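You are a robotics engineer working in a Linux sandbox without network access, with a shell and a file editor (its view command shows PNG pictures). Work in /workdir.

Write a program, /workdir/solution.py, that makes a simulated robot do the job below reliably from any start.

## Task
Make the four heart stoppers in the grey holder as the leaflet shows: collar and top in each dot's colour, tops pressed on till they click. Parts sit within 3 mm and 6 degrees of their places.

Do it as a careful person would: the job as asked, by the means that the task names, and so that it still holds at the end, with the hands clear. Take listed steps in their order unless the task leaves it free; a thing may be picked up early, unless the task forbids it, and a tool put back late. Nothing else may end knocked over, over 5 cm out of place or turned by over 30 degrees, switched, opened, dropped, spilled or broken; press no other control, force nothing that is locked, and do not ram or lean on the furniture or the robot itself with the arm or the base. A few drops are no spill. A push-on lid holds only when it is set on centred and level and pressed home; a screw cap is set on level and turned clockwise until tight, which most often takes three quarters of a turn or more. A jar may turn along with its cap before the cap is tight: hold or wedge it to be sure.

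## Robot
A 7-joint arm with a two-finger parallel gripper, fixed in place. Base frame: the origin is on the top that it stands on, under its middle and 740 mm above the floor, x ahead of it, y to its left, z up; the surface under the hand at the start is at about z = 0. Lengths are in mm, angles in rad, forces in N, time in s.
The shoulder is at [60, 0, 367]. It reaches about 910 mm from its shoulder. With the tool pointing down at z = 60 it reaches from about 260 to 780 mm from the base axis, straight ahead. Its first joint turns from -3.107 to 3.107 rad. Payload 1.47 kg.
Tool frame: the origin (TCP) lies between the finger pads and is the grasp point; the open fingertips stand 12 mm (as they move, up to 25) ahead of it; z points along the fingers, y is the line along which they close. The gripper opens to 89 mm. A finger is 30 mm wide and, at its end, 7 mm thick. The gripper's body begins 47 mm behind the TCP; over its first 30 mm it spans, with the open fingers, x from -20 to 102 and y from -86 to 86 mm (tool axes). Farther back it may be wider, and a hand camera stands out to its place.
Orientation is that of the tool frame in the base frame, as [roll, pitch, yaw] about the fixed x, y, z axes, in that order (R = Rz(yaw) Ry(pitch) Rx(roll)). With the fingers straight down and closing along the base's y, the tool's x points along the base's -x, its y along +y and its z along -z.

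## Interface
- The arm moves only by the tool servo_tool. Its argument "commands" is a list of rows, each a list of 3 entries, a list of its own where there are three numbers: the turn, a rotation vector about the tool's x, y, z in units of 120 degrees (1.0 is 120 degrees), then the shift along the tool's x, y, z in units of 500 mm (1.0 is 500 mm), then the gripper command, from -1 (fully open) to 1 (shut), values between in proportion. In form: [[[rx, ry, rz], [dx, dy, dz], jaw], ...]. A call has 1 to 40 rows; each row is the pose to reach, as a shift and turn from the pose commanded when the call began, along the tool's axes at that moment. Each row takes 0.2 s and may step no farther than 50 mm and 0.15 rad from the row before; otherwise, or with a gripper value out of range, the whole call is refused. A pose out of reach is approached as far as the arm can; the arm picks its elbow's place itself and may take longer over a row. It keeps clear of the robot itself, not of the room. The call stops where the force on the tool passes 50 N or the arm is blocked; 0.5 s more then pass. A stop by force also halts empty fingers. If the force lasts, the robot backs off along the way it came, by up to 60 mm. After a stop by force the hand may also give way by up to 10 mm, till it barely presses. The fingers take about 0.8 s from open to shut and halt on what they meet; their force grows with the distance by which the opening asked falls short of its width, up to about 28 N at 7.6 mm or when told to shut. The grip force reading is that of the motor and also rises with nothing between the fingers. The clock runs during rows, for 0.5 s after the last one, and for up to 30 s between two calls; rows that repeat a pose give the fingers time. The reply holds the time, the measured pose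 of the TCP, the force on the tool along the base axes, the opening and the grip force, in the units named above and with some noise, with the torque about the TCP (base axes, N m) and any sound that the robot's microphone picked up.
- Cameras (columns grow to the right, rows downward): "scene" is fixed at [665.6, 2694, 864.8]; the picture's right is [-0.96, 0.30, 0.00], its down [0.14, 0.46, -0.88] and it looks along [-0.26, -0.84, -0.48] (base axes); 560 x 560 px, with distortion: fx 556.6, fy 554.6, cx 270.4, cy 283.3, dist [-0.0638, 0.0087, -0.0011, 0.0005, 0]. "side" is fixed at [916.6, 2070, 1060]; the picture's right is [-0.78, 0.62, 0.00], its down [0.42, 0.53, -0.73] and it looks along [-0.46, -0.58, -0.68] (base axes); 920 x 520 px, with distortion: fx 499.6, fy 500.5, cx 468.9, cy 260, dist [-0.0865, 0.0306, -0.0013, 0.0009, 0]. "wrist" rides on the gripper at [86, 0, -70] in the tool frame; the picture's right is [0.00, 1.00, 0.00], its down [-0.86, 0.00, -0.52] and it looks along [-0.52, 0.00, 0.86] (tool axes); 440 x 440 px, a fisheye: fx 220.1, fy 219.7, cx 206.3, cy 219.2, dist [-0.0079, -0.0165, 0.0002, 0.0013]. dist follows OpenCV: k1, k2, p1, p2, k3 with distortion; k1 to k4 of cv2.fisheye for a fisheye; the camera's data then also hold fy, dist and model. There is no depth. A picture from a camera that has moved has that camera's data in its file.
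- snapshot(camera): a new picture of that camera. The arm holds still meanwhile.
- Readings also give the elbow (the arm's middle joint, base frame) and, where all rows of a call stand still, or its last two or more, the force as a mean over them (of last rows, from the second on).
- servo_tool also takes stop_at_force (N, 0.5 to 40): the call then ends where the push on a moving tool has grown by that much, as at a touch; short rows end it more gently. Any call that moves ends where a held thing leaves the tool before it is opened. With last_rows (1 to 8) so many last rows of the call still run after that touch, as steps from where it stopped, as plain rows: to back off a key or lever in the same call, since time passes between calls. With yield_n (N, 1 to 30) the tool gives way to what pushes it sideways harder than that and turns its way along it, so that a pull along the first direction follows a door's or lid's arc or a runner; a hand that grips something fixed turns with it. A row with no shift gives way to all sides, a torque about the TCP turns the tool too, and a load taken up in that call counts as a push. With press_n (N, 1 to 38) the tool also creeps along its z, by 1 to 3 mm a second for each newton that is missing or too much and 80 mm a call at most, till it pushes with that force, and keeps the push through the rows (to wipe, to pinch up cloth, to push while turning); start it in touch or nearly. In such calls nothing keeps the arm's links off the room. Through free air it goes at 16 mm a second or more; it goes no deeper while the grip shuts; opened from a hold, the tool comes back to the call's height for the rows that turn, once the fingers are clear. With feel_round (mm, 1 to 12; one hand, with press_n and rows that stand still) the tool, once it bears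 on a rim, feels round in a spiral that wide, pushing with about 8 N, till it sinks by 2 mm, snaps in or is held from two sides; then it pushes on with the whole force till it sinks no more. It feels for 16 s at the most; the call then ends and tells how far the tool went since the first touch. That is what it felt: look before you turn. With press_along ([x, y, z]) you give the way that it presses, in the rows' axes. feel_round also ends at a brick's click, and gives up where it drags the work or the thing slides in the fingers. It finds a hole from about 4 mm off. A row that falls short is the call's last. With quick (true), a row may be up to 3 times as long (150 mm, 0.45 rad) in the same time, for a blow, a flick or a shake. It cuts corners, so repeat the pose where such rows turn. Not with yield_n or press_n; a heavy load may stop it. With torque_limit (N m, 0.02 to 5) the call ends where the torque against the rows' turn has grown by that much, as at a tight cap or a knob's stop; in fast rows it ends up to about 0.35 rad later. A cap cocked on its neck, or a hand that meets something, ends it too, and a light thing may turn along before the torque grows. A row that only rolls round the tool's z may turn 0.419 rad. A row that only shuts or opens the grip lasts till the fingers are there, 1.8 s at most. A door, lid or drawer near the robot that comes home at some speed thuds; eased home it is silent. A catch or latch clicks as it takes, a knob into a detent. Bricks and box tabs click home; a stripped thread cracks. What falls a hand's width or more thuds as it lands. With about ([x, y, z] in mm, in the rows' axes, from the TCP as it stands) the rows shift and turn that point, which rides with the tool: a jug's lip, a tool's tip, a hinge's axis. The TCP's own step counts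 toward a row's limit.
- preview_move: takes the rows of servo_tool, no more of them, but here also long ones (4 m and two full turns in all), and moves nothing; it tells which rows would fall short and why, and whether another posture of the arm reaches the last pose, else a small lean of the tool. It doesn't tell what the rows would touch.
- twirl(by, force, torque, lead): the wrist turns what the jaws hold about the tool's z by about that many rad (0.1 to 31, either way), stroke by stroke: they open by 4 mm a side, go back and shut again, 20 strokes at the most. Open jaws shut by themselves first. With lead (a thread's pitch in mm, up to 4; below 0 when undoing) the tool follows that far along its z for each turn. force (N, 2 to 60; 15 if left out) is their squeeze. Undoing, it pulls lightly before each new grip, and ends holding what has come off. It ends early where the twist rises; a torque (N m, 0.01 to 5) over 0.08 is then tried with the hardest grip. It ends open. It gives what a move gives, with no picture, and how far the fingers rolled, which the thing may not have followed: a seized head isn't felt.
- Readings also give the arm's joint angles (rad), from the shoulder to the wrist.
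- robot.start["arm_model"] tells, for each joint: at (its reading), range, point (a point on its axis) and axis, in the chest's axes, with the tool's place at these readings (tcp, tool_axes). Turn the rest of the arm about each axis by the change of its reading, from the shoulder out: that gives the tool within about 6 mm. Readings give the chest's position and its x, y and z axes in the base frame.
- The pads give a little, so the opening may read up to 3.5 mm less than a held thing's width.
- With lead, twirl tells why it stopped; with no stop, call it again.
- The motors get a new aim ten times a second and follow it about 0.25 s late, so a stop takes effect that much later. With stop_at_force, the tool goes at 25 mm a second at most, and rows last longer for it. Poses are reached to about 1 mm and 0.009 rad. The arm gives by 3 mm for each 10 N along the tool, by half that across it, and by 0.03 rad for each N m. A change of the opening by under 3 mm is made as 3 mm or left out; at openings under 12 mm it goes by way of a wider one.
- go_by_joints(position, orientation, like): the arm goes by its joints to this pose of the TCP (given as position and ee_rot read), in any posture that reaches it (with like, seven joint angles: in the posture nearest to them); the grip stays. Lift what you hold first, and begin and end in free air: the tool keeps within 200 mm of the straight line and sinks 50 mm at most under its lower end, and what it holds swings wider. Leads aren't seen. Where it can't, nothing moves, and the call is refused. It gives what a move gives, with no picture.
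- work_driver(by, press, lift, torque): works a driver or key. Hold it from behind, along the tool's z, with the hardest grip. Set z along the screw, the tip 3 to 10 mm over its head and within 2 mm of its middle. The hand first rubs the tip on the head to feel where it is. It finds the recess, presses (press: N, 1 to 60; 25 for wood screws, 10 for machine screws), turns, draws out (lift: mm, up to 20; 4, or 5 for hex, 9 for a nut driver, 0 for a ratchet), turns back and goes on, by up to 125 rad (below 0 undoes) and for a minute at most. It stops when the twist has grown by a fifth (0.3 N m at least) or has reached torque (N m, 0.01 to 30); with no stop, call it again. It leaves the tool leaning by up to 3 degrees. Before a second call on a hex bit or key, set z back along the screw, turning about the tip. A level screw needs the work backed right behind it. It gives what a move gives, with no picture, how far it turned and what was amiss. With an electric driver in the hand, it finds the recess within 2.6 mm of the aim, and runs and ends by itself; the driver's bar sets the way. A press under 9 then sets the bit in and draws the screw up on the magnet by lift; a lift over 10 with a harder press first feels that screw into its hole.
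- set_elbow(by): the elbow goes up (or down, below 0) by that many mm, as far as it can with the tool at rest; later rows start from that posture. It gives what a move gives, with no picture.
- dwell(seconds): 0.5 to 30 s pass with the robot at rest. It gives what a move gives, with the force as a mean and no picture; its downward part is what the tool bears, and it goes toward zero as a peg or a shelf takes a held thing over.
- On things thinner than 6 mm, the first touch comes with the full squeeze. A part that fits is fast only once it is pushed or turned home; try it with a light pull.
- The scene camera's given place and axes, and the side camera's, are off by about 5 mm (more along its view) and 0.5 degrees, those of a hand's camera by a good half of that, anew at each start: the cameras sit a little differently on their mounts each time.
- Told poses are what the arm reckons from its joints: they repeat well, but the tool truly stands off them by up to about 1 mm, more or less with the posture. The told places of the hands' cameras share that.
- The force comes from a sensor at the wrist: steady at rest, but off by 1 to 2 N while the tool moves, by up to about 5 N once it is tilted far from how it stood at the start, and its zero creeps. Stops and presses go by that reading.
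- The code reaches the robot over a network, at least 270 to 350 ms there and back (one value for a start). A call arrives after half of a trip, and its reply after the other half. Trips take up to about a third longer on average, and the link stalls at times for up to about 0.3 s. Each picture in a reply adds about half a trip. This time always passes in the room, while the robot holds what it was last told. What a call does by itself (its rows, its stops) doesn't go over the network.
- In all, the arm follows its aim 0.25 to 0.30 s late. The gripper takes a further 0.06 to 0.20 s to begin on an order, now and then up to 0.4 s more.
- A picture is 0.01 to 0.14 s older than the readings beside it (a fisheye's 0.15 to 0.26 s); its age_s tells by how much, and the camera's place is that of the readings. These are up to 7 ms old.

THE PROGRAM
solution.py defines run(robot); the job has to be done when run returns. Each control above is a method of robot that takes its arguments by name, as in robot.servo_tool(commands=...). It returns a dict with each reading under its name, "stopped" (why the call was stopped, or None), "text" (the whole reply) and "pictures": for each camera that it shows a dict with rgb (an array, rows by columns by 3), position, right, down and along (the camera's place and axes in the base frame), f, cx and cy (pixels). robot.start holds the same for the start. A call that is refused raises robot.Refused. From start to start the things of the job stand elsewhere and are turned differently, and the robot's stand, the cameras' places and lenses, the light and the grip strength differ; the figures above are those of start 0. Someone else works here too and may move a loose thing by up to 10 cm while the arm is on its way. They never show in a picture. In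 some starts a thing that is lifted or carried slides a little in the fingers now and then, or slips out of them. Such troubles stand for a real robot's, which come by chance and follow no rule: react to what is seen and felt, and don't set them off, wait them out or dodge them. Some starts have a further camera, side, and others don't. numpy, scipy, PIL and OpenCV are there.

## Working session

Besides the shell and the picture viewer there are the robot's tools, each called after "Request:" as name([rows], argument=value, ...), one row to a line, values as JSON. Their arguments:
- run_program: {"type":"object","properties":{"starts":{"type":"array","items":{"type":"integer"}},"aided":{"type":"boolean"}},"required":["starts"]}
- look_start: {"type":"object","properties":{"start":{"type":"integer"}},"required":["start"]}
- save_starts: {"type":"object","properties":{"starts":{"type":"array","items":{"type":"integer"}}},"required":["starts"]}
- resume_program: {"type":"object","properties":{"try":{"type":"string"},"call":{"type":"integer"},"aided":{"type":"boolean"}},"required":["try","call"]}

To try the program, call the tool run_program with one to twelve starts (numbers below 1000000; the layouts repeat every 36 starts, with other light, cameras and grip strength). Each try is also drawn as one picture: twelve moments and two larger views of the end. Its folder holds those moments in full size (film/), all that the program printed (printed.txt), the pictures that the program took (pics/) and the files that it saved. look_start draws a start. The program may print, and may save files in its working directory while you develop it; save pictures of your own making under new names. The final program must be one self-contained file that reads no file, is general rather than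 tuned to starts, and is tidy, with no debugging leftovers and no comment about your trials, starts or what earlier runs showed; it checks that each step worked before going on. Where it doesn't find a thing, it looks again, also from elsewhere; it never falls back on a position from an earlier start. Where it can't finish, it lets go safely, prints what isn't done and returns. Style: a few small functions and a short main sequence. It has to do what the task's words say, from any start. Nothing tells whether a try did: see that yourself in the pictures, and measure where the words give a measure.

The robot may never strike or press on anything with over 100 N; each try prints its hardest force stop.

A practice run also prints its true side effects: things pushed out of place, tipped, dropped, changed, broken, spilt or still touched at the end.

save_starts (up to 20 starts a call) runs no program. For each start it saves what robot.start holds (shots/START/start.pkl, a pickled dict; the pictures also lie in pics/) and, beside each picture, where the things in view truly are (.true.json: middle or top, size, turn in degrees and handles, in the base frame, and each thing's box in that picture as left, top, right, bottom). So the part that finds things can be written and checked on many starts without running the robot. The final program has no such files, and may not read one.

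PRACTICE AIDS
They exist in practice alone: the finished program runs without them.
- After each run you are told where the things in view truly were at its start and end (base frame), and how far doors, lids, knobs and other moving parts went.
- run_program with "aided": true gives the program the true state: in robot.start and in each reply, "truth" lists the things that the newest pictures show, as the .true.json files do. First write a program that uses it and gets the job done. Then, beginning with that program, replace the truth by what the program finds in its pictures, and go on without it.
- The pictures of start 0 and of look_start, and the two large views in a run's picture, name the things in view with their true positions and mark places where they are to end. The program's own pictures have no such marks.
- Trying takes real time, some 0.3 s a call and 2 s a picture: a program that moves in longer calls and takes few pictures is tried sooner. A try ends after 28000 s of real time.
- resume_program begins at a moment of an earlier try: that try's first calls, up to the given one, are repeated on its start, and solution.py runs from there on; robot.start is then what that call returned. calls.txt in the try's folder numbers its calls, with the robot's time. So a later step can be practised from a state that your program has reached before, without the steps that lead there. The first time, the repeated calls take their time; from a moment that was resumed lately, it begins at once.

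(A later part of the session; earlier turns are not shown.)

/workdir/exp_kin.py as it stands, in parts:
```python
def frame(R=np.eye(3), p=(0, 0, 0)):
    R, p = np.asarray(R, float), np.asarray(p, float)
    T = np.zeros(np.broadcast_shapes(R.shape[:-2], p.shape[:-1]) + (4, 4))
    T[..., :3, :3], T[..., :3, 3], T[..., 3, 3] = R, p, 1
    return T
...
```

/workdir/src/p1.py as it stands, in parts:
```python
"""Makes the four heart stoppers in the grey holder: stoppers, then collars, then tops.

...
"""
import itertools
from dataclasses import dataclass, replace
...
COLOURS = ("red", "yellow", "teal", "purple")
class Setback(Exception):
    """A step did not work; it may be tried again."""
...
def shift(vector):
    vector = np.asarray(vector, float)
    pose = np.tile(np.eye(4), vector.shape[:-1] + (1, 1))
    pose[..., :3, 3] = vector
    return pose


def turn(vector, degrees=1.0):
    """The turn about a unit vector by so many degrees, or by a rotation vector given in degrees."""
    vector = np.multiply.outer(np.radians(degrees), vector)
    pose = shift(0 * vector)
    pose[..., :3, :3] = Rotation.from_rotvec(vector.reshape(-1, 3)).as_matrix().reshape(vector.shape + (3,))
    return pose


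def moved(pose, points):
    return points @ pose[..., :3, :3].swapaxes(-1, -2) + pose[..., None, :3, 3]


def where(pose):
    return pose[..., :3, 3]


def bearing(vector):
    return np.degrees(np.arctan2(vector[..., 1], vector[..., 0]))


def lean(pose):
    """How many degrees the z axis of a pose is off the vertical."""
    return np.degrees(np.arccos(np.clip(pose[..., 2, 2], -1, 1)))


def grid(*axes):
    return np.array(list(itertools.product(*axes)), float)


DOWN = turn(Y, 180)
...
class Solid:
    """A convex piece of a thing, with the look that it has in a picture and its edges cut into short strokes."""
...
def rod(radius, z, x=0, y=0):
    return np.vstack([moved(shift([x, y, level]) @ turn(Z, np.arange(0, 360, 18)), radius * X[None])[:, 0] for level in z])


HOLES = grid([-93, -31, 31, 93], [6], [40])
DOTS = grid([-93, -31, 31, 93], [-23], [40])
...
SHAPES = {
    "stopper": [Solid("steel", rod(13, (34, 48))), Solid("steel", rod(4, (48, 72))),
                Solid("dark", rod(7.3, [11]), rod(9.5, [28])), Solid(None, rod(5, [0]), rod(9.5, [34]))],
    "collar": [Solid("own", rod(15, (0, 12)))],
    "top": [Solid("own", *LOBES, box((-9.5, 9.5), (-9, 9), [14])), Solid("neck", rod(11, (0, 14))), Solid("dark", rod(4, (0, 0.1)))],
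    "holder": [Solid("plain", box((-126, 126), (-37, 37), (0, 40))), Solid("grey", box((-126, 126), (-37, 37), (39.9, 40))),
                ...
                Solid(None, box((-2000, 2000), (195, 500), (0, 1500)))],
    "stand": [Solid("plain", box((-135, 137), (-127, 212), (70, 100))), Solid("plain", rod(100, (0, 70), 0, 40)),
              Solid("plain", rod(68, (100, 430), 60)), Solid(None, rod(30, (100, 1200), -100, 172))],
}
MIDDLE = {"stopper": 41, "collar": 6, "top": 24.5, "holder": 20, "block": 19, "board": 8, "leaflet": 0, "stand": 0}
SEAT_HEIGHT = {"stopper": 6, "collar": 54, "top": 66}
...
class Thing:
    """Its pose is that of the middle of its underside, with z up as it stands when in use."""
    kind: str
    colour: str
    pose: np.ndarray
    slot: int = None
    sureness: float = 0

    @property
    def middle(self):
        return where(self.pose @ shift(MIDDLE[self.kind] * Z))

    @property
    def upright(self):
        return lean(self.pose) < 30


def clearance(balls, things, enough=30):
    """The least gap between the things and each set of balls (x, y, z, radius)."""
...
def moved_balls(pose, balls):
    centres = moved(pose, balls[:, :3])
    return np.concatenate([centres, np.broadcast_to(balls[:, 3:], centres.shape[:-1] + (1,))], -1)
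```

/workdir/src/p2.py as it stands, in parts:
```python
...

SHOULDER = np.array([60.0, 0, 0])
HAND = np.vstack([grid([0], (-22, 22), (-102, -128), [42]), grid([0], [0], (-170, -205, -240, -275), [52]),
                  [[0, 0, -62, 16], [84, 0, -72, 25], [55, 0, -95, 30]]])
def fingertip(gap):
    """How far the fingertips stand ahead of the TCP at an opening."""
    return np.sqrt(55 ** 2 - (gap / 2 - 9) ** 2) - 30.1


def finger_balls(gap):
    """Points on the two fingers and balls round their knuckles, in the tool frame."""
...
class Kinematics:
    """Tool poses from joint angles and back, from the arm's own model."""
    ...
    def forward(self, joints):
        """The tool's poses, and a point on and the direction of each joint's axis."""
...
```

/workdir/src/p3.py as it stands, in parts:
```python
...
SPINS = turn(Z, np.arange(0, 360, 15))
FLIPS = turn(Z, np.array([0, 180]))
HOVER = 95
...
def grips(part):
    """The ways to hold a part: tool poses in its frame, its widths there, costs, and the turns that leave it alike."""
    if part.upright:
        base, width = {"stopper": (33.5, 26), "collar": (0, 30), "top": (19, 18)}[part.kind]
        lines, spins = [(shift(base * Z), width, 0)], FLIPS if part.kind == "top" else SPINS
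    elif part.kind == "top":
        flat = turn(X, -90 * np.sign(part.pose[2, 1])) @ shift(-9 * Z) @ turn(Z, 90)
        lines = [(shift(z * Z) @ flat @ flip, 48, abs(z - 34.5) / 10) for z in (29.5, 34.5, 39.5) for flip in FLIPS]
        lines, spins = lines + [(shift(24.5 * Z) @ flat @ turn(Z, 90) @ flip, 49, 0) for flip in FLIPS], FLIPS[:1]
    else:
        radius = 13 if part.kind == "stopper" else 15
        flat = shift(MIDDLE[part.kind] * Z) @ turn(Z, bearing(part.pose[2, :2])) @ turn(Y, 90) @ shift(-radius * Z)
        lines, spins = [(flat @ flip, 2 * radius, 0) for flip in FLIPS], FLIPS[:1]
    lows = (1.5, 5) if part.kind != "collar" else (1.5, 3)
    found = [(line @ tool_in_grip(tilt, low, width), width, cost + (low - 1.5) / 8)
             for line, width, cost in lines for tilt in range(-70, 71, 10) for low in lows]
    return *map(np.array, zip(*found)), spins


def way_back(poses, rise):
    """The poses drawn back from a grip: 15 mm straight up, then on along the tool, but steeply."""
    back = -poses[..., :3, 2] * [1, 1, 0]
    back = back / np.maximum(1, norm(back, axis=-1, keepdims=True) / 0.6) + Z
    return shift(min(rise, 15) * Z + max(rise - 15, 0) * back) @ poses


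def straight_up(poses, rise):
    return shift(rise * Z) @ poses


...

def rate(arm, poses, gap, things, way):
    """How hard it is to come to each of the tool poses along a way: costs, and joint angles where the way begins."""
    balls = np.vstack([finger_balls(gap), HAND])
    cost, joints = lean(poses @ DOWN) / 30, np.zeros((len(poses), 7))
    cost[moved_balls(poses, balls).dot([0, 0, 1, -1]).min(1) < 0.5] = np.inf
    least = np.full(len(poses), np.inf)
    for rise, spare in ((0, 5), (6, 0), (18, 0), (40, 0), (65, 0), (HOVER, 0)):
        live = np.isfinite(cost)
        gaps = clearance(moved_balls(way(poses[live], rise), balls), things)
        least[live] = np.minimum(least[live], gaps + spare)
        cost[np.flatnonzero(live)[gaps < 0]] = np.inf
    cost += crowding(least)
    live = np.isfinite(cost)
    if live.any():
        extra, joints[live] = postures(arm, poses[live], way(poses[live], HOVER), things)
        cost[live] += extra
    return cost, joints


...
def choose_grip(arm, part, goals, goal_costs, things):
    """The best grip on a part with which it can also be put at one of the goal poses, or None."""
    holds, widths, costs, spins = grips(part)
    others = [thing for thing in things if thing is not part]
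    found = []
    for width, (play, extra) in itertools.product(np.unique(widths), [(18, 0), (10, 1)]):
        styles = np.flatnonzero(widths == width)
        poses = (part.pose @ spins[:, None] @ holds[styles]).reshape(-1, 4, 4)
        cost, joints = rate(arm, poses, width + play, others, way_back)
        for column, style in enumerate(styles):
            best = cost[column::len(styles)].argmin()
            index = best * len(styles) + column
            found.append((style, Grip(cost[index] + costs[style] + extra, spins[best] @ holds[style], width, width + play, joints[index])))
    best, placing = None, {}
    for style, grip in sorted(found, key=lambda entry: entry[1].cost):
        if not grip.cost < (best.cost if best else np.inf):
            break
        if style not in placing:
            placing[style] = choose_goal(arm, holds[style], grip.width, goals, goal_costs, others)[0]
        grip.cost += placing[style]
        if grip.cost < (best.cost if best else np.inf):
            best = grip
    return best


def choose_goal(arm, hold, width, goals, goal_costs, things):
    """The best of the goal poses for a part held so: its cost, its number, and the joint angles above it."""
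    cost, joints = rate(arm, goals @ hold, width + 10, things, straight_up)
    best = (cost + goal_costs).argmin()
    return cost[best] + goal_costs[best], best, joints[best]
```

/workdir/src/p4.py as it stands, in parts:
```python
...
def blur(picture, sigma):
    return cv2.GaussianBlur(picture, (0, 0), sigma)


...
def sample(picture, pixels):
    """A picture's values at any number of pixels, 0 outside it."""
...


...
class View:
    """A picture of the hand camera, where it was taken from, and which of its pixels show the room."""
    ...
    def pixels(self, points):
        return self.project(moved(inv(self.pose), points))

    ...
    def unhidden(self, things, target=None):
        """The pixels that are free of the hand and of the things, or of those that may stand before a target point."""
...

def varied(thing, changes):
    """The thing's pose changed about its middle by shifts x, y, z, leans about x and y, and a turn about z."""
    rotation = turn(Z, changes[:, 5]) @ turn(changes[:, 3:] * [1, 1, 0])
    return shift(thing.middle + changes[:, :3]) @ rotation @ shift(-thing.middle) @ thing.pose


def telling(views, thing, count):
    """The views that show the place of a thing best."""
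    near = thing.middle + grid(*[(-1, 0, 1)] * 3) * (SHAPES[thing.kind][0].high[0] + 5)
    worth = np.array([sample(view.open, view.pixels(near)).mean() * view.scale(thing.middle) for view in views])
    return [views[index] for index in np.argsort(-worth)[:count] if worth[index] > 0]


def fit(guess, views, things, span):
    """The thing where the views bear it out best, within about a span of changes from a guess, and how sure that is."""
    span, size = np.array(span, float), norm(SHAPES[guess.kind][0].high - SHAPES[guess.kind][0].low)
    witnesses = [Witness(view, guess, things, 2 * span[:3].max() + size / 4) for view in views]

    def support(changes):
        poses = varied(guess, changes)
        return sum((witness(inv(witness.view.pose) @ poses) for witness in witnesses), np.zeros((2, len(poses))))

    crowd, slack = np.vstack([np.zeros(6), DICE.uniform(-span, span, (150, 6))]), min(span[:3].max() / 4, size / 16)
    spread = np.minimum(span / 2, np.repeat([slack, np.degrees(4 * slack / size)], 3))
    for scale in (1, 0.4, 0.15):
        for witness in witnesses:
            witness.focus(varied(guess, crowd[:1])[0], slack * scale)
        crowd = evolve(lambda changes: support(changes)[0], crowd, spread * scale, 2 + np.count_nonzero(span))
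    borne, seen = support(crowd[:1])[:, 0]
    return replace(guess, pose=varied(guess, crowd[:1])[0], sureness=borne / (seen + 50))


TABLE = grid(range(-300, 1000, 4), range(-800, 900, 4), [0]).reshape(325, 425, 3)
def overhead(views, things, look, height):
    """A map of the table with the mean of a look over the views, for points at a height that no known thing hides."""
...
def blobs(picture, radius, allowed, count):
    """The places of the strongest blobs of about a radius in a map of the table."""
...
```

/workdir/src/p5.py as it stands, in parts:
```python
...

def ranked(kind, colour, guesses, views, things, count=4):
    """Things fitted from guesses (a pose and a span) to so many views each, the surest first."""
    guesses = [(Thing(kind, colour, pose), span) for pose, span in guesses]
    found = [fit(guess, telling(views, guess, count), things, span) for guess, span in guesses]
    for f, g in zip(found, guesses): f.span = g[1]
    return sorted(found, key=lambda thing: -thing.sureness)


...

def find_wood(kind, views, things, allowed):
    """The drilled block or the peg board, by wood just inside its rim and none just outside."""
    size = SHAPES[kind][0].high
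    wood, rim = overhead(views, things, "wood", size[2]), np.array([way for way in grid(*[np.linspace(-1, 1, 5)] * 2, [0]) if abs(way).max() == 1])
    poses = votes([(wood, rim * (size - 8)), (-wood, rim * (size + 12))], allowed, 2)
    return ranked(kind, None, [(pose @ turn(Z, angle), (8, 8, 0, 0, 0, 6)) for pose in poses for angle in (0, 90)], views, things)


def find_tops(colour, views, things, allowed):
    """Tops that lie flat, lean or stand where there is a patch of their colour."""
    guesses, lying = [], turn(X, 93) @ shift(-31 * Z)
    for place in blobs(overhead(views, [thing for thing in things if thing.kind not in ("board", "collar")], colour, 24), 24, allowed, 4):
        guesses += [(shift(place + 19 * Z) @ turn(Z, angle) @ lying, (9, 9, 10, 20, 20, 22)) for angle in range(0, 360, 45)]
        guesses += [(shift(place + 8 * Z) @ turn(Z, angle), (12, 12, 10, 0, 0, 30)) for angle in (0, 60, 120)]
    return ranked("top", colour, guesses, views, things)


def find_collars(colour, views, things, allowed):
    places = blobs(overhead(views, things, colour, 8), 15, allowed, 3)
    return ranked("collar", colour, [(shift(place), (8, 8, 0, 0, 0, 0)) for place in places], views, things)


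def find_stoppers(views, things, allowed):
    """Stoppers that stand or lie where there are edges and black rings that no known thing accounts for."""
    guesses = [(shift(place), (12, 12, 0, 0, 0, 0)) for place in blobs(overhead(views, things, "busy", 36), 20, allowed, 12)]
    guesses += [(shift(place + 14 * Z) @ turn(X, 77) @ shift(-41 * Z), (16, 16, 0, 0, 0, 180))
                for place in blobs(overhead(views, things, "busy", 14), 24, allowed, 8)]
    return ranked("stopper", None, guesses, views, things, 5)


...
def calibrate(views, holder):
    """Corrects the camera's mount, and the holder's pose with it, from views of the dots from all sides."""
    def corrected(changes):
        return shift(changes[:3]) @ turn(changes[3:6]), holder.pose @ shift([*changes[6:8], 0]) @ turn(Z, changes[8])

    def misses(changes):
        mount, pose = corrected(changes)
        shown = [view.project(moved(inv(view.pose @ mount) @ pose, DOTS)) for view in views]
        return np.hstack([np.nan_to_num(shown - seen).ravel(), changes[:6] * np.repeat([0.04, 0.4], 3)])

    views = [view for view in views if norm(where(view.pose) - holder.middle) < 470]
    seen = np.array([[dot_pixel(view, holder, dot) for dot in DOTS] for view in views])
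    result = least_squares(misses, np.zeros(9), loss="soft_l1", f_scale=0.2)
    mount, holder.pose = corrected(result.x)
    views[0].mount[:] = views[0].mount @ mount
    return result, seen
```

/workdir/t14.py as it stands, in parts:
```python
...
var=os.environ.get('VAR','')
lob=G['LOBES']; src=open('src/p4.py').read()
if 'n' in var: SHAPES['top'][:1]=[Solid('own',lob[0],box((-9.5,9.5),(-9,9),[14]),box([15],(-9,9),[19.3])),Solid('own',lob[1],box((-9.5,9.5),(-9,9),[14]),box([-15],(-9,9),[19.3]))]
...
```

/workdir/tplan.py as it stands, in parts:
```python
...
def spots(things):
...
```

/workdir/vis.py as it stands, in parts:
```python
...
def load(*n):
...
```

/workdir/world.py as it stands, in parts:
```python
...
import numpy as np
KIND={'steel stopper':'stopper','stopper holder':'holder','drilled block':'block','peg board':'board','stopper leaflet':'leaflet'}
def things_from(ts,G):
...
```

```bash
cd /workdir && python - <<'E'
s=open('src/p4.py').read()
a=s.index('def varied'); b=s.index('def telling')
s=s[:a]+'''def varied(thing, changes, axes):
    """The thing's pose changed about its middle, along and about the axes: shifts x, y, z, leans x, y, and a turn z."""
    pivot = shift(thing.middle - where(axes)) @ axes
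    return pivot @ shift(changes[:, :3]) @ turn(Z, changes[:, 5]) @ turn(changes[:, 3:] * [1, 1, 0]) @ inv(pivot) @ thing.pose


'''+s[b:]
s=s.replace("def fit(guess, views, things, span):","def fit(guess, views, things, span, axes=np.eye(4)):")
s=s.replace("varied(guess, changes)","varied(guess, changes, axes)").replace("varied(guess, crowd[:1])","varied(guess, crowd[:1], axes)")
s=s.replace("sureness=borne / (seen + 50))","sureness=borne / (seen + 50), shown=seen)")
open('src/p4.py','w').write(s)
s=open('src/p1.py').read()
s=s.replace("    sureness: float = 0\n","    sureness: float = 0\n    shown: float = 0\n")
s=s.replace('''    "stand": [''','''    "clutter": [Solid(None, rod(50, (0, 45)))],
    "stand": [''')
s=s.replace('"leaflet": 0, "stand": 0}','"leaflet": 0, "clutter": 0, "stand": 0}')
s=s.replace('''    @property
    def upright(self):''','''    @property
    def balls(self):
        """Points all over it, as balls of no size."""
        points = moved(self.pose, np.vstack([solid.points[::3] for solid in SHAPES[self.kind]]))
        return np.column_stack([points, np.zeros(len(points))])

    @property
    def upright(self):''')
open('src/p1.py','w').write(s)
s=open('src/p5.py').read()
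s=s.replace("20, allowed, 12)","20, allowed, 30)").replace("24, allowed, 8)]","24, allowed, 12)]").replace("    for f, g in zip(found, guesses): f.span = g[1]\n","")
s=s.replace('''    guesses += [(shift(place + 14 * Z) @ turn(X, 77) @ shift(-41 * Z), (16, 16, 0, 0, 0, 180))
                for place in blobs(overhead(views, things, "busy", 14), 24, allowed, 12)]''','''    guesses += [(shift(place + 12 * Z) @ turn(Z, angle) @ turn(X, 77) @ shift(-30 * Z), (14, 14, 0, 0, 0, 45))
                for place in blobs(overhead(views, things, "busy", 14), 24, allowed, 14) for angle in range(0, 360, 90)]''')
s=s.replace("    return result, seen\n","")
s+='''

def dot_colours(views, holder):
    """The colour of the dot at each hole."""
    amounts = {colour: sum(sample(view.maps[colour] * view.open, view.pixels(moved(holder.pose, DOTS))) for view in views) for colour in COLOURS}
    return max(itertools.permutations(COLOURS), key=lambda order: sum(amounts[colour][slot] for slot, colour in enumerate(order)))
'''
open('src/p5.py','w').write(s)

s=open('src/p3.py').read()
s=s.replace('''        lines, spins = [(shift(base * Z), width, 0)], FLIPS if part.kind == "top" else SPINS
''','''        lines, spins = [(shift(base * Z), width, 0)], FLIPS if part.kind == "top" else SPINS
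        lines += [(shift(22 * Z) @ turn(Z, 90), 48, 3)] * (part.kind == "top")
''')
s=s.replace('''def rate(arm, poses, gap, things, way):
    """How hard it is to come to each of the tool poses along a way: costs, and joint angles where the way begins."""''','''def rate(arm, poses, gap, things, way, cargo=None):
    """How hard it is to come to tool poses along a way and go back with any cargo: costs, and joint angles up there."""''')
s=s.replace('''        gaps = clearance(moved_balls(way(poses[live], rise), balls), things)
''','''        raised = way(poses[live], rise)
        gaps = clearance(moved_balls(raised, balls), things)
        if cargo and rise > 15:
            gaps = np.minimum(gaps, clearance(moved_balls(raised @ inv(poses[live]), cargo.balls), things) + 4)
''')
s=s.replace("rate(arm, poses, width + play, others, way_back)","rate(arm, poses, width + play, others, way_back, part)")
open('src/p3.py','w').write(s)
E
cat > src/p6.py <<'E'


# ---------------------------------------------------------------- moving

RAISED = np.array([0, -0.1, 0, 2.2, 0, 0.85, 0])


class Arm:
    """The robot's controls in terms of poses. It keeps track of the pose last commanded and of the part in the hand."""

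    def __init__(self, robot):
        self.robot, self.model, self.mount = robot, Kinematics(robot.start), np.eye(4)
        self.opening, self.load, self.grip = 89, None, None
        self.note(robot.start, None)

    def note(self, reply, aim):
        self.pose = shift(reply["position"])
        self.pose[:3, :3] = Rotation.from_euler("xyz", reply["ee_rot"]).as_matrix()
        self.joints, self.gap = np.array(reply["joint angles"]), reply["finger_gap"]
        self.stopped, self.clicked = bool(reply["stopped"]), "heard: snap" in reply["text"]
        self.aim = self.pose if self.stopped or aim is None else aim
        if self.load:
            self.load.pose = self.pose @ inv(self.grip.hold)
            if self.gap < 10:
                lost, self.load = self.load, None
                raise Setback(f"the {lost} left the fingers")

    def servo(self, poses, **options):
        steps = inv(self.aim) @ np.array(poses)
        turns = Rotation.from_matrix(steps[:, :3, :3]).as_rotvec(degrees=True) / 120
        rows = [[rotation, offset, 1 - self.opening / 44.5] for rotation, offset in zip(turns.tolist(), (where(steps) / 500).tolist())]
        self.note(self.robot.servo_tool(commands=rows, **options), poses[-1])

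    def move(self, *goals, step=20, touch=None):
        """Goes straight from goal to goal, so many mm a row; with touch, till it pushes with so many N."""
        poses = []
        for start, goal in zip((self.aim, *goals), goals):
            rest = inv(start) @ goal
            rotation = Rotation.from_matrix(rest[:3, :3]).as_rotvec(degrees=True)
            shares = np.linspace(0, 1, int(max(norm(where(rest)) / step, norm(rotation) / 5)) + 2)[1:, None]
            poses += list(start @ shift(shares * where(rest)) @ turn(shares * rotation))
        for some in np.array_split(np.array(poses + poses[-1:]), len(poses) // 40 + 1):
            self.servo(some, **({"stop_at_force": touch} if touch else {}))
            if self.stopped:
                break

    def jaws(self, opening):
        self.opening = float(np.clip(opening, 0, 89))
        self.servo([self.aim] * 3)

    def balls(self):
        """Balls round the hand and what it holds, in the tool frame."""
        held = [moved_balls(inv(self.pose), self.load.balls)] if self.load else []
        return np.vstack([HAND, finger_balls(self.gap), *held])

    def route(self, joints, things):
        """Postures that lead to the given one, rising as far as it takes to pass everything."""
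        ends, best = np.array([self.joints, joints]), (-np.inf,)
        raised = np.where([1, 0, 0, 0, 0, 0, 1], ends, RAISED)
        for share in (0, 0.15, 0.3, 0.5, 0.75, 1):
            corners = np.array([ends[0], *(ends + share * (raised - ends)), ends[1]])
            path = np.vstack([np.linspace(a, b, 30) for a, b in zip(corners, corners[1:])])
            balls = np.concatenate([moved_balls(self.model.forward(path)[0], self.balls()), self.model.balls(path)], 1)
            gaps = np.minimum(clearance(balls, things), (balls[..., 2] - balls[..., 3]).min(1) - 70)
            best = max(best, (min(gaps.min() + 3 - min(gaps[0], gaps[-1], 25), 0) - share / 100, corners), key=lambda entry: entry[0])
        legs = [np.linspace(a, b, int(abs(b - a)[:6].max() / 0.9) + 2)[1:] for a, b in zip(best[1], best[1][1:]) if abs(b - a).max() > 1e-3]
        return np.vstack([*legs, joints])[:-1]

    def travel(self, goal, joints, things):
        """Goes by the joints to a pose in a posture, past the things."""
        postures = self.route(joints, [thing for thing in things if thing is not self.load])
        for pose, posture in zip([*self.model.forward(postures)[0][:-1], goal], [*postures[:-1], joints]):
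            angles = Rotation.from_matrix(pose[:3, :3]).as_euler("xyz")
            try:
                reply = self.robot.go_by_joints(position=where(pose).tolist(), orientation=angles.tolist(), like=posture.tolist())
            except self.robot.Refused as refusal:
                raise Setback(f"a move was refused ({refusal})") from None
            self.note(reply, pose)
            if self.stopped:
                raise Setback("the arm was stopped on its way")

    def look(self):
        picture = self.robot.snapshot(camera="wrist")["pictures"]["wrist"]
        return View(picture, self.pose, self.gap, self.mount)
E
cat > src/p7.py <<'E'


# ---------------------------------------------------------------- keeping track of the table

SURE = {"holder": 0.3, "leaflet": 0.23, "block": 0.5, "board": 0.4, "stopper": 0.42, "collar": 0.58, "top": 0.5}
FINDERS = {"holder": find_holder, "leaflet": find_leaflet, "block": find_wood, "board": find_wood,
           "collar": find_collars, "top": find_tops, "stopper": find_stoppers}
LOOKOUTS = np.array([turn(Z, way) @ turn(Y, tilt) @ turn(Z, spin) @ DOWN @ shift(-height / np.cos(np.radians(tilt)) * Z)
                     for way, tilt, height, spin in grid(range(0, 360, 45), (0, 20, 40), (140, 200), range(0, 360, 60))])


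def ring(radius, height, bearings, side):
    """Tool poses on a ring round the shoulder, the camera looking along it."""
    return shift(SHOULDER) @ turn(Z, np.array(bearings)) @ shift([radius, 0, height]) @ turn(Z, 90 * side) @ DOWN


class Scene:
    """Where the things are, and the pictures taken since the last of them was moved."""

    def __init__(self, arm):
        self.arm, self.views, self.things = arm, [], [Thing("stand", None, np.eye(4))]
        self.holder, self.colours, self.spots = None, None, None

    def loose(self, kind):
        return [thing for thing in self.things if thing.kind == kind and thing.slot is None]

    def seated(self, kind):
        return {thing.slot: thing for thing in self.things if thing.kind == kind and thing.slot is not None}

    def others(self, part):
        return [thing for thing in self.things if thing is not part]

    def seat(self, kind, slot):
        return self.holder.pose @ shift(HOLES[slot] * [1, 1, 0] + SEAT_HEIGHT[kind] * Z)

    def look(self):
        """Takes a picture, and keeps it without the part in the hand."""
        view = self.arm.look()
        self.views.append(copy.copy(view))
        self.views[-1].open = view.unhidden([self.arm.load] if self.arm.load else [])
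        return view

    def rate_lookouts(self, poses):
        things = self.others(self.arm.load)
        costs, joints = postures(self.arm, poses, poses, things)
        return np.where(clearance(moved_balls(poses, self.arm.balls()), things) > 20, costs, np.inf), joints

    def tour(self, poses):
        """Looks from each of the poses that can be reached."""
        for pose in poses:
            costs, joints = self.rate_lookouts(pose[None])
            if np.isfinite(costs[0]):
                self.arm.travel(pose, joints[0], self.things)
                self.look()

    def inspect(self, point, count):
        """Looks at a point from nearby, from as many new sides."""
        poses = shift(point) @ LOOKOUTS
        eyes = where(poses @ shift(CAMERA)) - point
        for _ in range(count):
            costs = self.rate_lookouts(poses)[0] + norm(eyes, axis=1) / 40
            for view in self.views:
                costs += 5 * np.exp(-(norm(point + eyes - where(view.pose), axis=1) / 110) ** 2)
            self.tour(poses[[costs.argmin()]])

    def find(self, kind, colour=None, count=1, looks=0):
        """Adds up to so many things of a kind that the pictures show for sure, with a few closer looks at doubtful ones."""
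        allowed = (norm(TABLE - SHOULDER, axis=2) < 920) & (norm(TABLE - self.holder.middle, axis=2) < 580 if self.holder else True)
        for left in range(looks, -1, -1):
            found = []
            for thing in FINDERS[kind](Thing(kind, colour, None), self.views, self.others(self.arm.load), allowed):
                if len(found) < count and all(norm(thing.middle - other.middle) > 30 for other in found):
                    found.append(thing)
            doubtful = [thing for thing in found if thing.sureness < SURE[kind] + 0.05]
            if not (left and doubtful):
                break
            for thing in doubtful:
                self.inspect(thing.middle, 2)
        found = [thing for thing in found if thing.sureness > SURE[kind]]
        self.things += found
        return found

    def set_holder(self, holder):
        """Takes a new pose of the holder, and moves the parts in it along."""
        for part in self.things:
            if part.slot is not None:
                part.pose = holder.pose @ inv(self.holder.pose) @ part.pose
        self.things, self.holder = self.others(self.holder) + [holder] * (holder not in self.things), holder

    def overview(self):
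        """Looks round from high up till the holder and the leaflet are known."""
        here = bearing(where(self.arm.pose) - SHOULDER)
        side, self.views = -np.sign(here) or 1, []
        for way in (side, -side):
            poses = ring(360, 330, [here, *way * np.arange(-112.5, 113, 25)], way)
            self.tour([pose for pose in poses if not self.holder or way != side or norm(where(pose) - self.holder.middle) < 600])
            self.things = [thing for thing in self.things if thing.kind in ("stand", "leaflet") or thing.slot is not None or thing is self.arm.load]
            for holder in self.find("holder"):
                self.set_holder(holder)
                if self.loose("leaflet") or self.find("leaflet"):
                    return
            here = bearing(where(self.arm.pose) - SHOULDER)
        raise Setback("the holder and the leaflet are not both in sight")

    def survey(self, wanted):
        """Finds everything anew; it looks harder for the kind that is wanted next."""
        if not self.arm.load:
            self.arm.jaws(0)
        self.overview()
        middle = self.holder.middle
        towards = bearing(middle - SHOULDER)
        self.tour(shift(middle + 150 * Z) @ turn(Z, towards + np.array([45, 135, 225, 315])) @ DOWN @ shift(-30 * X))
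        if not self.colours:
            calibrate(self.views, self.holder)
            self.colours = dot_colours(telling(self.views, self.holder, 4), self.holder)
        self.tour(ring(600, 250, towards + np.arange(-60, 61, 20), 1))
        for kind in ("block", "board"):
            self.find(kind)
        for kind, colour in itertools.product(("collar", "top"), COLOURS):
            if not any(thing.kind == kind and thing.colour == colour for thing in self.things):
                self.find(kind, colour, looks=2 * (kind == wanted))
        missing = 4 - sum(thing.kind == "stopper" for thing in self.things)
        if missing:
            self.find("stopper", count=missing, looks=3)
        self.map_table()

    def map_table(self):
        """Notes coloured clutter that is none of the known things, and the spots where the table is seen to be bare."""
        things = self.others(self.arm.load)
        apart = np.all([norm((TABLE - thing.middle)[..., :2], axis=2) > 110 for thing in things], 0)
        coloured = overhead(self.views, things, "any", 25)
        self.things += [Thing("clutter", None, shift(place)) for place in blobs(coloured, 30, apart & (blur(coloured, 2) > 0.3), 8)]
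        bare = cv2.erode(blur(overhead(self.views, things, "table", 0), 1.5), np.ones((21, 21))) > 0.6
        reach = norm(TABLE - SHOULDER, axis=2)
        self.spots = TABLE[::8, ::8][(bare & (reach > 290) & (reach < 620))[::8, ::8]]

    def free_spots(self, part):
        """A few places on the bare table with room round them, near the holder and the part."""
        room = clearance(np.column_stack([self.spots + 5 * Z, 0 * self.spots[:, 0]])[:, None], self.others(part), 100)
        costs, chosen = norm(self.spots - self.holder.middle, axis=1) + norm(self.spots - part.middle, axis=1) / 3 - 8 * room, []
        for spot in self.spots[np.argsort(costs)[room[np.argsort(costs)] > 50]]:
            if len(chosen) < 8 and all(norm(spot - other) > 60 for other in chosen):
                chosen.append(spot)
        return np.array(chosen).reshape(-1, 3)

    def refit(self, thing, views, shifts=5):
        """The thing as the views show it near where it is thought to be."""
        turns = {"holder": 1.5, "top": 8, "stopper": 0 if thing.upright else 8}.get(thing.kind, 0)
        return fit(thing, views, self.others(thing), (shifts, shifts, 0, 0, 0, turns))

    def check_around(self, view, point):
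        """Makes sure that nothing that the view shows near a point has been moved."""
        for thing in self.others(self.arm.load):
            if thing.kind in SURE and thing.slot is None and norm(thing.middle - point) < 220:
                found = self.refit(thing, [view], 3)
                if found.shown > 100 and found.sureness < 0.4 * SURE[thing.kind]:
                    raise Setback(f"the {thing} is no longer where it was")
E
cat > src/p8.py <<'E'


# ---------------------------------------------------------------- the steps of the job

STUD = {"stopper": 34, "collar": 24, "top": 12}
PECKS = sorted((turn(Z, angle)[:3, 0] * radius for radius, count in ((0, 1), (1.7, 6), (3.3, 12)) for angle in np.arange(count) * 360 / count), key=norm)


def goals_for(scene, part, slots):
    """Where a part may go next: poses, their costs, and the slot of each or None for a rest on the table."""
    spins = FLIPS if part.kind == "top" else SPINS
    goals = [(shift(rise * Z) @ scene.seat(part.kind, slot) @ spin, rise / 8, slot) for slot in slots for spin in spins
             for rise in ((2, 12) if part.kind == "stopper" else (0,)) if part.upright or part.kind != "top"]
    rests = [(np.eye(4), SPINS[::2], 0)] * (part.kind != "stopper")
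    if part.kind != "collar" and not (part.kind == "top" and part.upright):
        height, tilt = (10, 93 * np.sign(part.pose[2, 1])) if part.kind == "top" else (14, 77)
        roll = 0 if part.kind == "top" else 90 - bearing(part.pose[2, :2])
        rests += [(shift(height * Z) @ turn(X, tilt) @ turn(Z, roll) @ shift(-MIDDLE[part.kind] * Z), SPINS[::4], 4)]
    detour = 7 if goals else 0
    goals += [(shift(spot) @ spin @ rest, cost + detour, None) for spot in scene.free_spots(part) for rest, spins, cost in rests for spin in spins]
    if not goals:
        raise Setback(f"there is no room for the {part}")
    poses, costs, slots = zip(*goals)
    return np.array(poses), np.array(costs), slots


def study(scene, top):
    """Looks closely at a top that doesn't stand, to be sure how it lies."""
    scene.inspect(top.middle, 2)
    found = find_tops(top, scene.views, scene.others(top), norm((TABLE - top.middle)[..., :2], axis=2) < 40)
    if not found or found[0].sureness < SURE["top"]:
        raise Setback(f"the {top} is no longer where it was")
    top.pose = fit(found[0], telling(scene.views, top, 5), scene.others(top), (3, 3, 3, 6, 6, 6)).pose


def sight(scene, part):
    """Finds a part again in a new picture."""
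    view = scene.look()
    found = scene.refit(part, [view])
    if found.sureness < 0.7 * SURE[part.kind]:
        raise Setback(f"the {part} is no longer where it was")
    scene.check_around(view, part.middle)
    part.pose = found.pose


def pick(scene, part, grip):
    arm = scene.arm
    arm.jaws(grip.opening)
    arm.travel(way_back(part.pose @ grip.hold, HOVER), grip.joints, scene.things)
    sight(scene, part)
    arm.move(way_back(part.pose @ grip.hold, 50), touch=5)
    if not arm.stopped:
        sight(scene, part)
        arm.move(way_back(part.pose @ grip.hold, 15), part.pose @ grip.hold, step=3, touch=5)
    goal = part.pose @ grip.hold
    if norm(where(arm.pose) - where(goal)) < 3:
        arm.jaws(0)
        if abs(arm.gap - grip.width) < 4:
            part.pose = shift(arm.pose[:3, 1] * (arm.pose[:3, 1] @ (where(arm.pose) - where(goal)))) @ part.pose
            arm.load, arm.grip, scene.views = part, replace(grip, hold=inv(part.pose) @ arm.pose), []
        else:
            arm.jaws(grip.opening)
    arm.move(*[way_back(goal, rise) for rise in (15, HOVER) if way_back(goal, rise)[2, 3] > arm.pose[2, 3]], step=10)
    if not arm.load:
        raise Setback(f"the {part} could not be gripped")


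def see_load(scene, view):
    """Finds out how the part sits in the fingers."""
    arm, part = scene.arm, scene.arm.load
    found = fit(part, [view], [], (4, 0, 3, 0, 8, 8 * (part.kind == "top" and arm.grip.width > 40)), arm.pose)
    part.pose, arm.grip.hold = found.pose, inv(found.pose) @ arm.pose


def release(scene):
    """Opens the fingers and rises from the part."""
    arm, part = scene.arm, scene.arm.load
    arm.load, scene.views = None, []
    arm.jaws(arm.gap + 12)
    arm.move(straight_up(arm.aim, 20), straight_up(arm.aim, HOVER), step=10)
    return part


def height_over(arm, goal):
    return arm.load.pose[2, 3] - goal[2, 3]


def set_down(scene, goal):
    """Lowers the part to a rest on the table and leaves it there."""
    arm = scene.arm
    arm.move(straight_up(goal @ arm.grip.hold, 12), touch=5)
    arm.move(straight_up(goal @ arm.grip.hold, -8), step=1, touch=3)
    if height_over(arm, goal) > 8:
        arm.move(straight_up(goal @ arm.grip.hold, HOVER))
        raise Setback(f"something is in the way of the {arm.load}")
    part = release(scene)
    part.pose = shift((where(part.pose) - where(goal)) * [1, 1, 0]) @ goal
    sight(scene, part)


def thread(scene, goal):
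    """Lowers the part into its hole or over its stud, trying round the place where it lands on the rim."""
    arm, depth = scene.arm, STUD[scene.arm.load.kind]
    for offset in PECKS:
        tool = shift(offset) @ goal @ arm.grip.hold
        arm.move(straight_up(tool, depth + 4), step=8, touch=4)
        arm.move(straight_up(tool, -2 * (arm.load.kind != "stopper")), step=1.2, touch=4)
        if height_over(arm, goal) < 6:
            return
        arm.move(shift((depth + 4 - height_over(arm, goal)) * Z) @ arm.aim)
    arm.move(straight_up(arm.aim, 60))
    raise Setback(f"the {arm.load} does not go on")


def press(scene, part):
    """Presses a top on till it clicks: first as it is held, then with the shut fingers from above."""
    arm = scene.arm
    start = arm.aim
    arm.move(straight_up(start, -9), step=1, touch=24)
    clicked = arm.clicked
    arm.move(shift((start[2, 3] - 1.5 - arm.aim[2, 3]) * Z) @ arm.aim)
    release(scene)
    return clicked


def put_in(scene, goal, slot):
    """Puts the part in the hand at its seat."""
    arm, part = scene.arm, scene.arm.load
    place = inv(scene.holder.pose) @ goal
    for rise in (None, STUD[part.kind] + 32):
        if rise:
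            arm.move(straight_up(goal @ arm.grip.hold, rise), touch=5)
        see_load(scene, scene.look())
        holder = scene.refit(scene.holder, scene.views[-1:], 3)
        if holder.sureness < 0.7 * SURE["holder"]:
            raise Setback("the holder is no longer where it was")
        scene.set_holder(holder)
        goal = holder.pose @ place
    if part.kind != "stopper":
        stopper = scene.seated("stopper")[slot]
        goal = shift((where(scene.refit(stopper, scene.views[-1:], 1.5).pose) - where(goal)) * [1, 1, 0]) @ goal
    thread(scene, goal)
    if part.kind == "top":
        if not press(scene, part):
            print("no click")
    else:
        release(scene)
    part.pose, part.slot = scene.seat(part.kind, slot), slot
    if scene.refit(part, [scene.look()], 2).sureness < 0.6 * SURE[part.kind]:
        part.slot = None
        raise Setback(f"the {part} does not sit at its place")


def carry(scene, slots):
    """Takes the part in the hand to one of the slots, or else to a rest on the table."""
    arm, part = scene.arm, scene.arm.load
    see_load(scene, scene.look())
    goals, costs, slots = goals_for(scene, replace(part, pose=arm.grip.taken), slots)
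    cost, best, joints = choose_goal(arm, arm.grip.hold, arm.grip.width, goals, costs, scene.others(part))
    if not np.isfinite(cost):
        raise Setback(f"the {part} can be put nowhere as it is held")
    arm.travel(straight_up(goals[best] @ arm.grip.hold, HOVER), joints, scene.things)
    if slots[best] is None:
        view = scene.look()
        see_load(scene, view)
        scene.check_around(scene.views[-1], where(goals[best]))
        set_down(scene, goals[best])
    else:
        put_in(scene, goals[best], slots[best])


def slots_for(scene, part):
    if part.kind == "stopper":
        return [slot for slot in range(4) if slot not in scene.seated("stopper")]
    return [scene.colours.index(part.colour)] * (part.kind == "collar" or len(scene.seated("collar")) == 4)


def advance(scene, parts):
    """Takes the first of the parts that can be gripped one move further."""
    for part in sorted(parts, key=lambda part: -part.middle[2]):
        if scene.arm.load:
            break
        if part.kind == "top" and not part.upright:
            study(scene, part)
        grip = choose_grip(scene.arm, part, *goals_for(scene, part, slots_for(scene, part))[:2], scene.things)
        if grip:
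            grip.taken = part.pose
            pick(scene, part, grip)
    if not scene.arm.load:
        raise Setback("none of the parts needed next can be found and gripped")
    carry(scene, slots_for(scene, scene.arm.load))


def persist(scene, kind, waiting, done):
    """Moves parts of a kind till a step is done; after a setback it surveys the table again."""
    setbacks = []
    for _ in range(24):
        try:
            if scene.stale:
                scene.survey(kind)
                scene.stale = False
            if done() and not scene.arm.load:
                return
            advance(scene, [part for part in scene.loose(kind) if waiting(part)])
        except Setback as setback:
            print("Setback:", setback)
            setbacks, scene.stale = setbacks + [setback], True
            if len(setbacks) > 5:
                break
    raise Setback(f"{kind}s")


def run(robot):
    scene = Scene(Arm(robot))
    scene.stale = True
    try:
        persist(scene, "stopper", lambda part: True, lambda: len(scene.seated("stopper")) == 4)
        persist(scene, "top", lambda part: not part.upright, lambda: sum(top.upright for top in scene.loose("top")) == 4)
        persist(scene, "collar", lambda part: True, lambda: len(scene.seated("collar")) == 4)
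        persist(scene, "top", lambda part: True, lambda: len(scene.seated("top")) == 4)
    except Setback as setback:
        print("Not done:", setback)
E
python - <<'E'
s=open('/workdir/src/p5.py').read()
s=s.replace("def ranked(kind, colour, guesses,","def ranked(sought, guesses,").replace("(Thing(kind, colour, pose), span)","(replace(sought, pose=pose), span)")
for n in ('holder','leaflet','stoppers'): s=s.replace(f"def find_{n}(views,",f"def find_{n}(sought, views,")
s=s.replace("def find_wood(kind,","def find_wood(sought,").replace("SHAPES[kind]","SHAPES[sought.kind]").replace("def find_tops(colour,","def find_tops(sought,").replace("def find_collars(colour,","def find_collars(sought,")
import re
s=re.sub(r'ranked\(("\w+"|kind), (None|colour),','ranked(sought,',s)
s=s.replace('"collar")], colour, 24)','"collar")], sought.colour, 24)').replace("things, colour, 8)","things, sought.colour, 8)")
open('/workdir/src/p5.py','w').write(s)
s=open('/workdir/src/p1.py').read()
s=s.replace("import itertools","import copy\nimport itertools")
s=s.replace('''    @property
    def middle(self):''','''    def __str__(self):
        return f"{self.colour} {self.kind}" if self.colour else self.kind

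    @property
    def middle(self):''')
open('/workdir/src/p1.py','w').write(s)
s=open('/workdir/src/p2.py').read()
s=s.replace("SHOULDER = np.array([60.0, 0, 0])","SHOULDER, CAMERA = np.array([60.0, 0, 0]), np.array([86.0, 0, -70])")
open('/workdir/src/p2.py','w').write(s)
E
grep -n "ranked(" src/p5.py
```

```text
16:def ranked(sought, guesses, views, things, count=4):
27:    return ranked(sought, [(pose, (6, 6, 0, 0, 0, 3)) for pose in votes(marks, allowed, 2)], views, things)
36:    rough = ranked(sought, [(pose, (70, 70, 0, 0, 0, 5)) for pose in votes(marks, allowed, 5)], views, things, 8)
37:    return ranked(sought, [(leaflet.pose, (15, 15, 0, 0, 0, 2)) for leaflet in rough[:2]], views, things, 8)
45:    return ranked(sought, [(pose @ turn(Z, angle), (8, 8, 0, 0, 0, 6)) for pose in poses for angle in (0, 90)], views, things)
54:    return ranked(sought, guesses, views, things)
59:    return ranked(sought, [(shift(place), (8, 8, 0, 0, 0, 0)) for place in places], views, things)
67:    return ranked(sought, guesses, views, things, 5)
```

```bash
cd /workdir && python - <<'E'
s=open('src/p8.py').read()
a=s.index('def press'); b=s.index('def put_in')
s=s[:a]+'''def press(scene, seat):
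    """Presses the top in the hand on till it clicks; if it slides in the fingers, they shut and press it from above."""
    arm = scene.arm
    home = seat @ arm.grip.hold
    arm.move(shift((home[2, 3] - 9 - arm.aim[2, 3]) * Z) @ arm.aim, step=1, touch=24)
    clicked = arm.clicked
    arm.move(shift((home[2, 3] - arm.aim[2, 3]) * Z) @ arm.aim)
    release(scene)
    if not clicked:
        poses = shift((49 + fingertip(0)) * Z) @ seat @ FLIPS @ DOWN
        costs, joints = rate(arm, poses, 0, scene.loose("leaflet"), straight_up)
        arm.jaws(0)
        arm.travel(straight_up(poses[costs.argmin()], HOVER), joints[costs.argmin()], scene.things)
        arm.move(straight_up(poses[costs.argmin()], 8), touch=5)
        arm.move(straight_up(poses[costs.argmin()], -16), step=1, touch=32)
        clicked = arm.clicked
        arm.move(straight_up(poses[costs.argmin()], HOVER))
    return clicked


'''+s[b:]
s=s.replace("press(scene, part):\n            print","press(scene, goal):\n            print")
open('src/p8.py','w').write(s)
E
cat > dev.py <<'E'


# ================================================================ DEV ONLY
import pickle, time, traceback
np.set_printoptions(precision=1, suppress=True, linewidth=200)
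_L = open("log.txt", "w"); _S = {"n": 0, "truth": [], "meta": [], "clock": 0, "last": {}}
_KIND = {'steel stopper': 'stopper', 'stopper holder': 'holder', 'drilled block': 'block', 'peg board': 'board'}
def _say(*a): print(f"[{_S['clock']:.0f}s p{_S['n']}]", *a, file=_L, flush=True)
def _centre(t): return where(t.pose @ shift({"stopper": 36, "collar": 6, "top": 24.5, "holder": 20, "block": 19, "board": 14}.get(t.kind, 0) * Z))
def _name(t): return {"top": f"{t.colour} heart top", "collar": f"{t.colour} collar"}.get(t.kind) or {v: k for k, v in _KIND.items()}.get(t.kind)
def _err(t):
    c = [o for o in _S["truth"] if o["name"] == _name(t)]
    s = f"{t} {_centre(t)} lean {lean(t.pose):.0f} sure {t.sureness:.2f}/{t.shown:.0f}"
    if not c: return s
    o = min(c, key=lambda o: norm(np.array(o["centre"]) - _centre(t)))
    return s + f" ERR {_centre(t) - o['centre']} tilt {o['tilt']} dyaw {(bearing(t.pose[:3, 0]) - o['yaw'] + 90) % 180 - 90:.0f}"
class _Proxy:
    def __init__(s, r): s.r = r; s.start = r.start; s.Refused = r.Refused
    def __getattr__(s, name):
        def call(**k):
            t0 = time.time()
            try: rep = getattr(s.r, name)(**k)
            except s.Refused as e: _say("REFUSED", name, e, k if name != "servo_tool" else ""); raise
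            _S["wait"] = _S.get("wait", 0) + time.time() - t0
            if name == "snapshot":
                _S["n"] += 1; _S["truth"] = rep.get("truth") or []
                for o in _S["truth"]:
                    if "steel" not in o["name"]:
                        p = _S["last"].get(o["name"])
                        if p and norm(np.subtract(p, o["centre"])) > 2.5 and not (_S.get("held") and _name(_S["held"]) == o["name"]): _say("   TRUTH moved", o["name"], p, "->", o["centre"], o["tilt"])
                        _S["last"][o["name"]] = o["centre"]
            else:
                _S["clock"] = rep["clock"]; _S["calls"] = _S.get("calls", 0) + 1
                heard = [l for l in rep["text"].split("\n") if "heard" in l]
                if rep["stopped"] or heard: _say("   ", name, "call", _S["calls"] + _S["n"], rep["position"], "F", rep["force"], "gap", rep["finger_gap"], (rep["stopped"] or "")[:70 if "as was asked" not in (rep["stopped"] or "") else 20], heard)
            return rep
        return call
def _wrap(owner, name, after=None, before=None):
    g = globals(); f = g[name] if owner is None else getattr(owner, name)
    def w(*a, **k):
        if before: before(*a, **k)
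        r = f(*a, **k)
        if after: after(r, *a, **k)
        return r
    g.__setitem__(name, w) if owner is None else setattr(owner, name, w)
def _keep(r, scene):
    a = scene.arm
    _S["meta"].append(dict(n=_S["n"], tool=a.pose, gap=a.gap, mount=a.mount.copy(), joints=a.joints, truth=_S["truth"], load=scene.things.index(a.load) if a.load else None,
                           things=[(t.kind, t.colour, t.pose, t.slot) for t in scene.things]))
_wrap(Scene, "look", _keep)
_wrap(Scene, "survey", lambda r, s, w: _say("survey done: spots", len(s.spots), "clutter", [t.middle[:2] for t in s.loose("clutter")], "mount", where(s.arm.mount), s.colours), lambda s, w: _say("SURVEY", w))
_wrap(Scene, "find", lambda r, s, kind, colour=None, **k: _say("  find", kind, colour, [f"{_centre(t)} l{lean(t.pose):.0f} {t.sureness:.2f}" for t in r]))
_wrap(Scene, "refit", lambda r, s, t, *a: _say("  refit", _err(r), "by", r.middle - t.middle) if not (a[1:] == (3,) and r.sureness > 0.7 * SURE[t.kind] and (t.kind != "holder" or not s.arm.load)) and r.shown > 0 else None)
_wrap(None, "study", lambda r, s, t: _say("  study", _err(t)))
def _pick(s, p, g): _S["held"] = p; _say("PICK", p, p.middle, f"cost {g.cost:.1f} width {g.width}/{g.opening} tilt {lean(p.pose @ g.hold @ DOWN):.0f}", g.joints)
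_wrap(None, "pick", lambda r, s, p, g: _say("  gap", s.arm.gap), _pick)
def _pre(s, v): _S["hold"] = inv(s.arm.grip.hold) @ shift(MIDDLE[s.arm.load.kind] * Z)
def _post(r, s, v):
    h = inv(s.arm.grip.hold) @ shift(MIDDLE[s.arm.load.kind] * Z); e = _err(s.arm.load)
    _say("  load", e, "by", where(h) - where(_S["hold"]), Rotation.from_matrix(h[:3, :3] @ _S["hold"][:3, :3].T).as_rotvec(degrees=True))
_wrap(None, "see_load", _post, _pre)
_wrap(None, "set_down", None, lambda s, g: _say("SET DOWN", where(g), f"lean {lean(g):.0f} tool tilt {lean(g @ s.arm.grip.hold @ DOWN):.0f}"))
_wrap(None, "put_in", None, lambda s, g, k: _say("PUT IN", k, where(g), f"tool tilt {lean(g @ s.arm.grip.hold @ DOWN):.0f}"))
_wrap(None, "thread", lambda r, s, g: _say("  threaded", f"{height_over(s.arm, g):.1f}", (where(s.arm.load.pose) - where(g))[:2]))
_wrap(None, "press", lambda r, *a: _say("  click", r))
_init = Setback.__init__
Setback.__init__ = lambda s, m: (_say("SETBACK", m), _init(s, m))[1]
_run = run
def run(robot):
    t0 = time.time()
    try: _run(_Proxy(robot))
    except Exception: traceback.print_exc(); traceback.print_exc(file=_L)
    print(f"real {time.time() - t0:.0f} wait {_S.get('wait', 0):.0f} cpu {time.process_time():.0f} pics {_S['n']} clock {_S['clock']}")
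    _L.flush(); pickle.dump(_S["meta"], open("meta.pkl", "wb"))
E
cat > build.sh <<'E'
#!/bin/bash
# build.sh [dev]
cd /workdir; cat src/p[1-8].py > solution.py; [ "$1" = dev ] && cat dev.py >> solution.py; python -m py_compile solution.py && wc -l solution.py
E
chmod +x build.sh; sed -i 's/part.pose, arm.grip.hold = found.pose, inv(found.pose) @ arm.pose/part.pose, part.sureness, arm.grip.hold = found.pose, found.sureness, inv(found.pose) @ arm.pose/' src/p8.py; ./build.sh dev
```

```text
1252 solution.py
```

Request:
run_program(starts=[12], aided=true)

```text
start 12: the program ran to its end; ended at 116 s after 50 calls; force stops 0; side effects: stopper cone is still touched; picture: runs/016_start12/film.png
truly, at the start (base frame, mm): stopper holder middle [382.0, 117.0, 20.0], turned -127.0 degrees; steel stopper middle [470.0, 443.0, 36.0], turned -8.0 degrees; red collar middle [464.0, 282.0, 6.0], turned 77.0 degrees; steel stopper middle [521.0, 230.0, 36.0], turned 6.0 degrees; yellow collar middle [408.0, 428.0, 6.0], turned -158.0 degrees; steel stopper middle [536.0, 334.0, 36.0], turned -45.0 degrees; teal collar middle [481.0, 67.0, 6.0], turned -101.0 degrees; steel stopper middle [325.0, 300.0, 36.0], turned -150.0 degrees; purple collar middle [310.0, 170.0, 6.0], turned -70.0 degrees; red heart top middle [211.0, -46.0, 26.0], turned -26.0 degrees; yellow heart top middle [427.0, -45.0, 10.0], turned 176.0 degrees; teal heart top middle [180.0, -192.0, 10.0], turned -140.0 degrees; purple heart top middle [320.0, -159.0, 10.0], turned 155.0 degrees; drilled block middle [607.0, 192.0, 19.0], turned -135.0 degrees
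truly, at the end (base frame, mm): stopper holder middle [382.0, 117.0, 20.0], turned -127.0 degrees; steel stopper middle [470.0, 443.0, 36.0], turned -8.0 degrees; red collar middle [464.0, 282.0, 6.0], turned 77.0 degrees; steel stopper middle [521.0, 230.0, 36.0], turned 6.0 degrees; yellow collar middle [408.0, 428.0, 6.0], turned -158.0 degrees; steel stopper middle [536.0, 334.0, 36.0], turned -45.0 degrees; teal collar middle [481.0, 67.0, 6.0], turned -101.0 degrees; steel stopper middle [324.0, 299.0, 131.0], turned -150.0 degrees; purple collar middle [310.0, 170.0, 6.0], turned -70.0 degrees; red heart top middle [211.0, -46.0, 26.0], turned -26.0 degrees; yellow heart top middle [427.0, -45.0, 10.0], turned 176.0 degrees; teal heart top middle [180.0, -192.0, 10.0], turned -140.0 degrees; purple heart top middle [320.0, -159.0, 10.0], turned 155.0 degrees; drilled block middle [607.0, 192.0, 19.0], turned -135.0 degrees; peg board middle [227.0, -46.0, 14.0], turned -149.0 degrees
Traceback (most recent call last):
  File "solution.py", line 1249, in run
    try: _run(_Proxy(robot))
         ~~~~^^^^^^^^^^^^^^^
  File "solution.py", line 1173, in run
    persist(scene, "stopper", lambda part: True, lambda: len(scene.seated("stopper")) == 4)
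    ~~~~~~~^^^^^^^^^^^^^^^^^^^^^^^^^^^^^^^^^^^^^^^^^^^^^^^^^^^^^^^^^^^^^^^^^^^^^^^^^^^^^^^^
  File "solution.py", line 1160, in persist
    advance(scene, [part for part in scene.loose(kind) if waiting(part)])
    ~~~~~~~^^^^^^^^^^^^^^^^^^^^^^^^^^^^^^^^^^^^^^^^^^^^^^^^^^^^^^^^^^^^^^
  File "solution.py", line 1147, in advance
    carry(scene, slots_for(scene, scene.arm.load))
    ~~~~~^^^^^^^^^^^^^^^^^^^^^^^^^^^^^^^^^^^^^^^^^
  File "solution.py", line 1114, in carry
    goals, costs, slots = goals_for(scene, replace(part, pose=arm.grip.taken), slots)
                                                              ^^^^^^^^^^^^^^
AttributeError: 'Grip' object has no attribute 'taken'
real 99 wait 37 cpu 62 pics 21 clock 115.1
```

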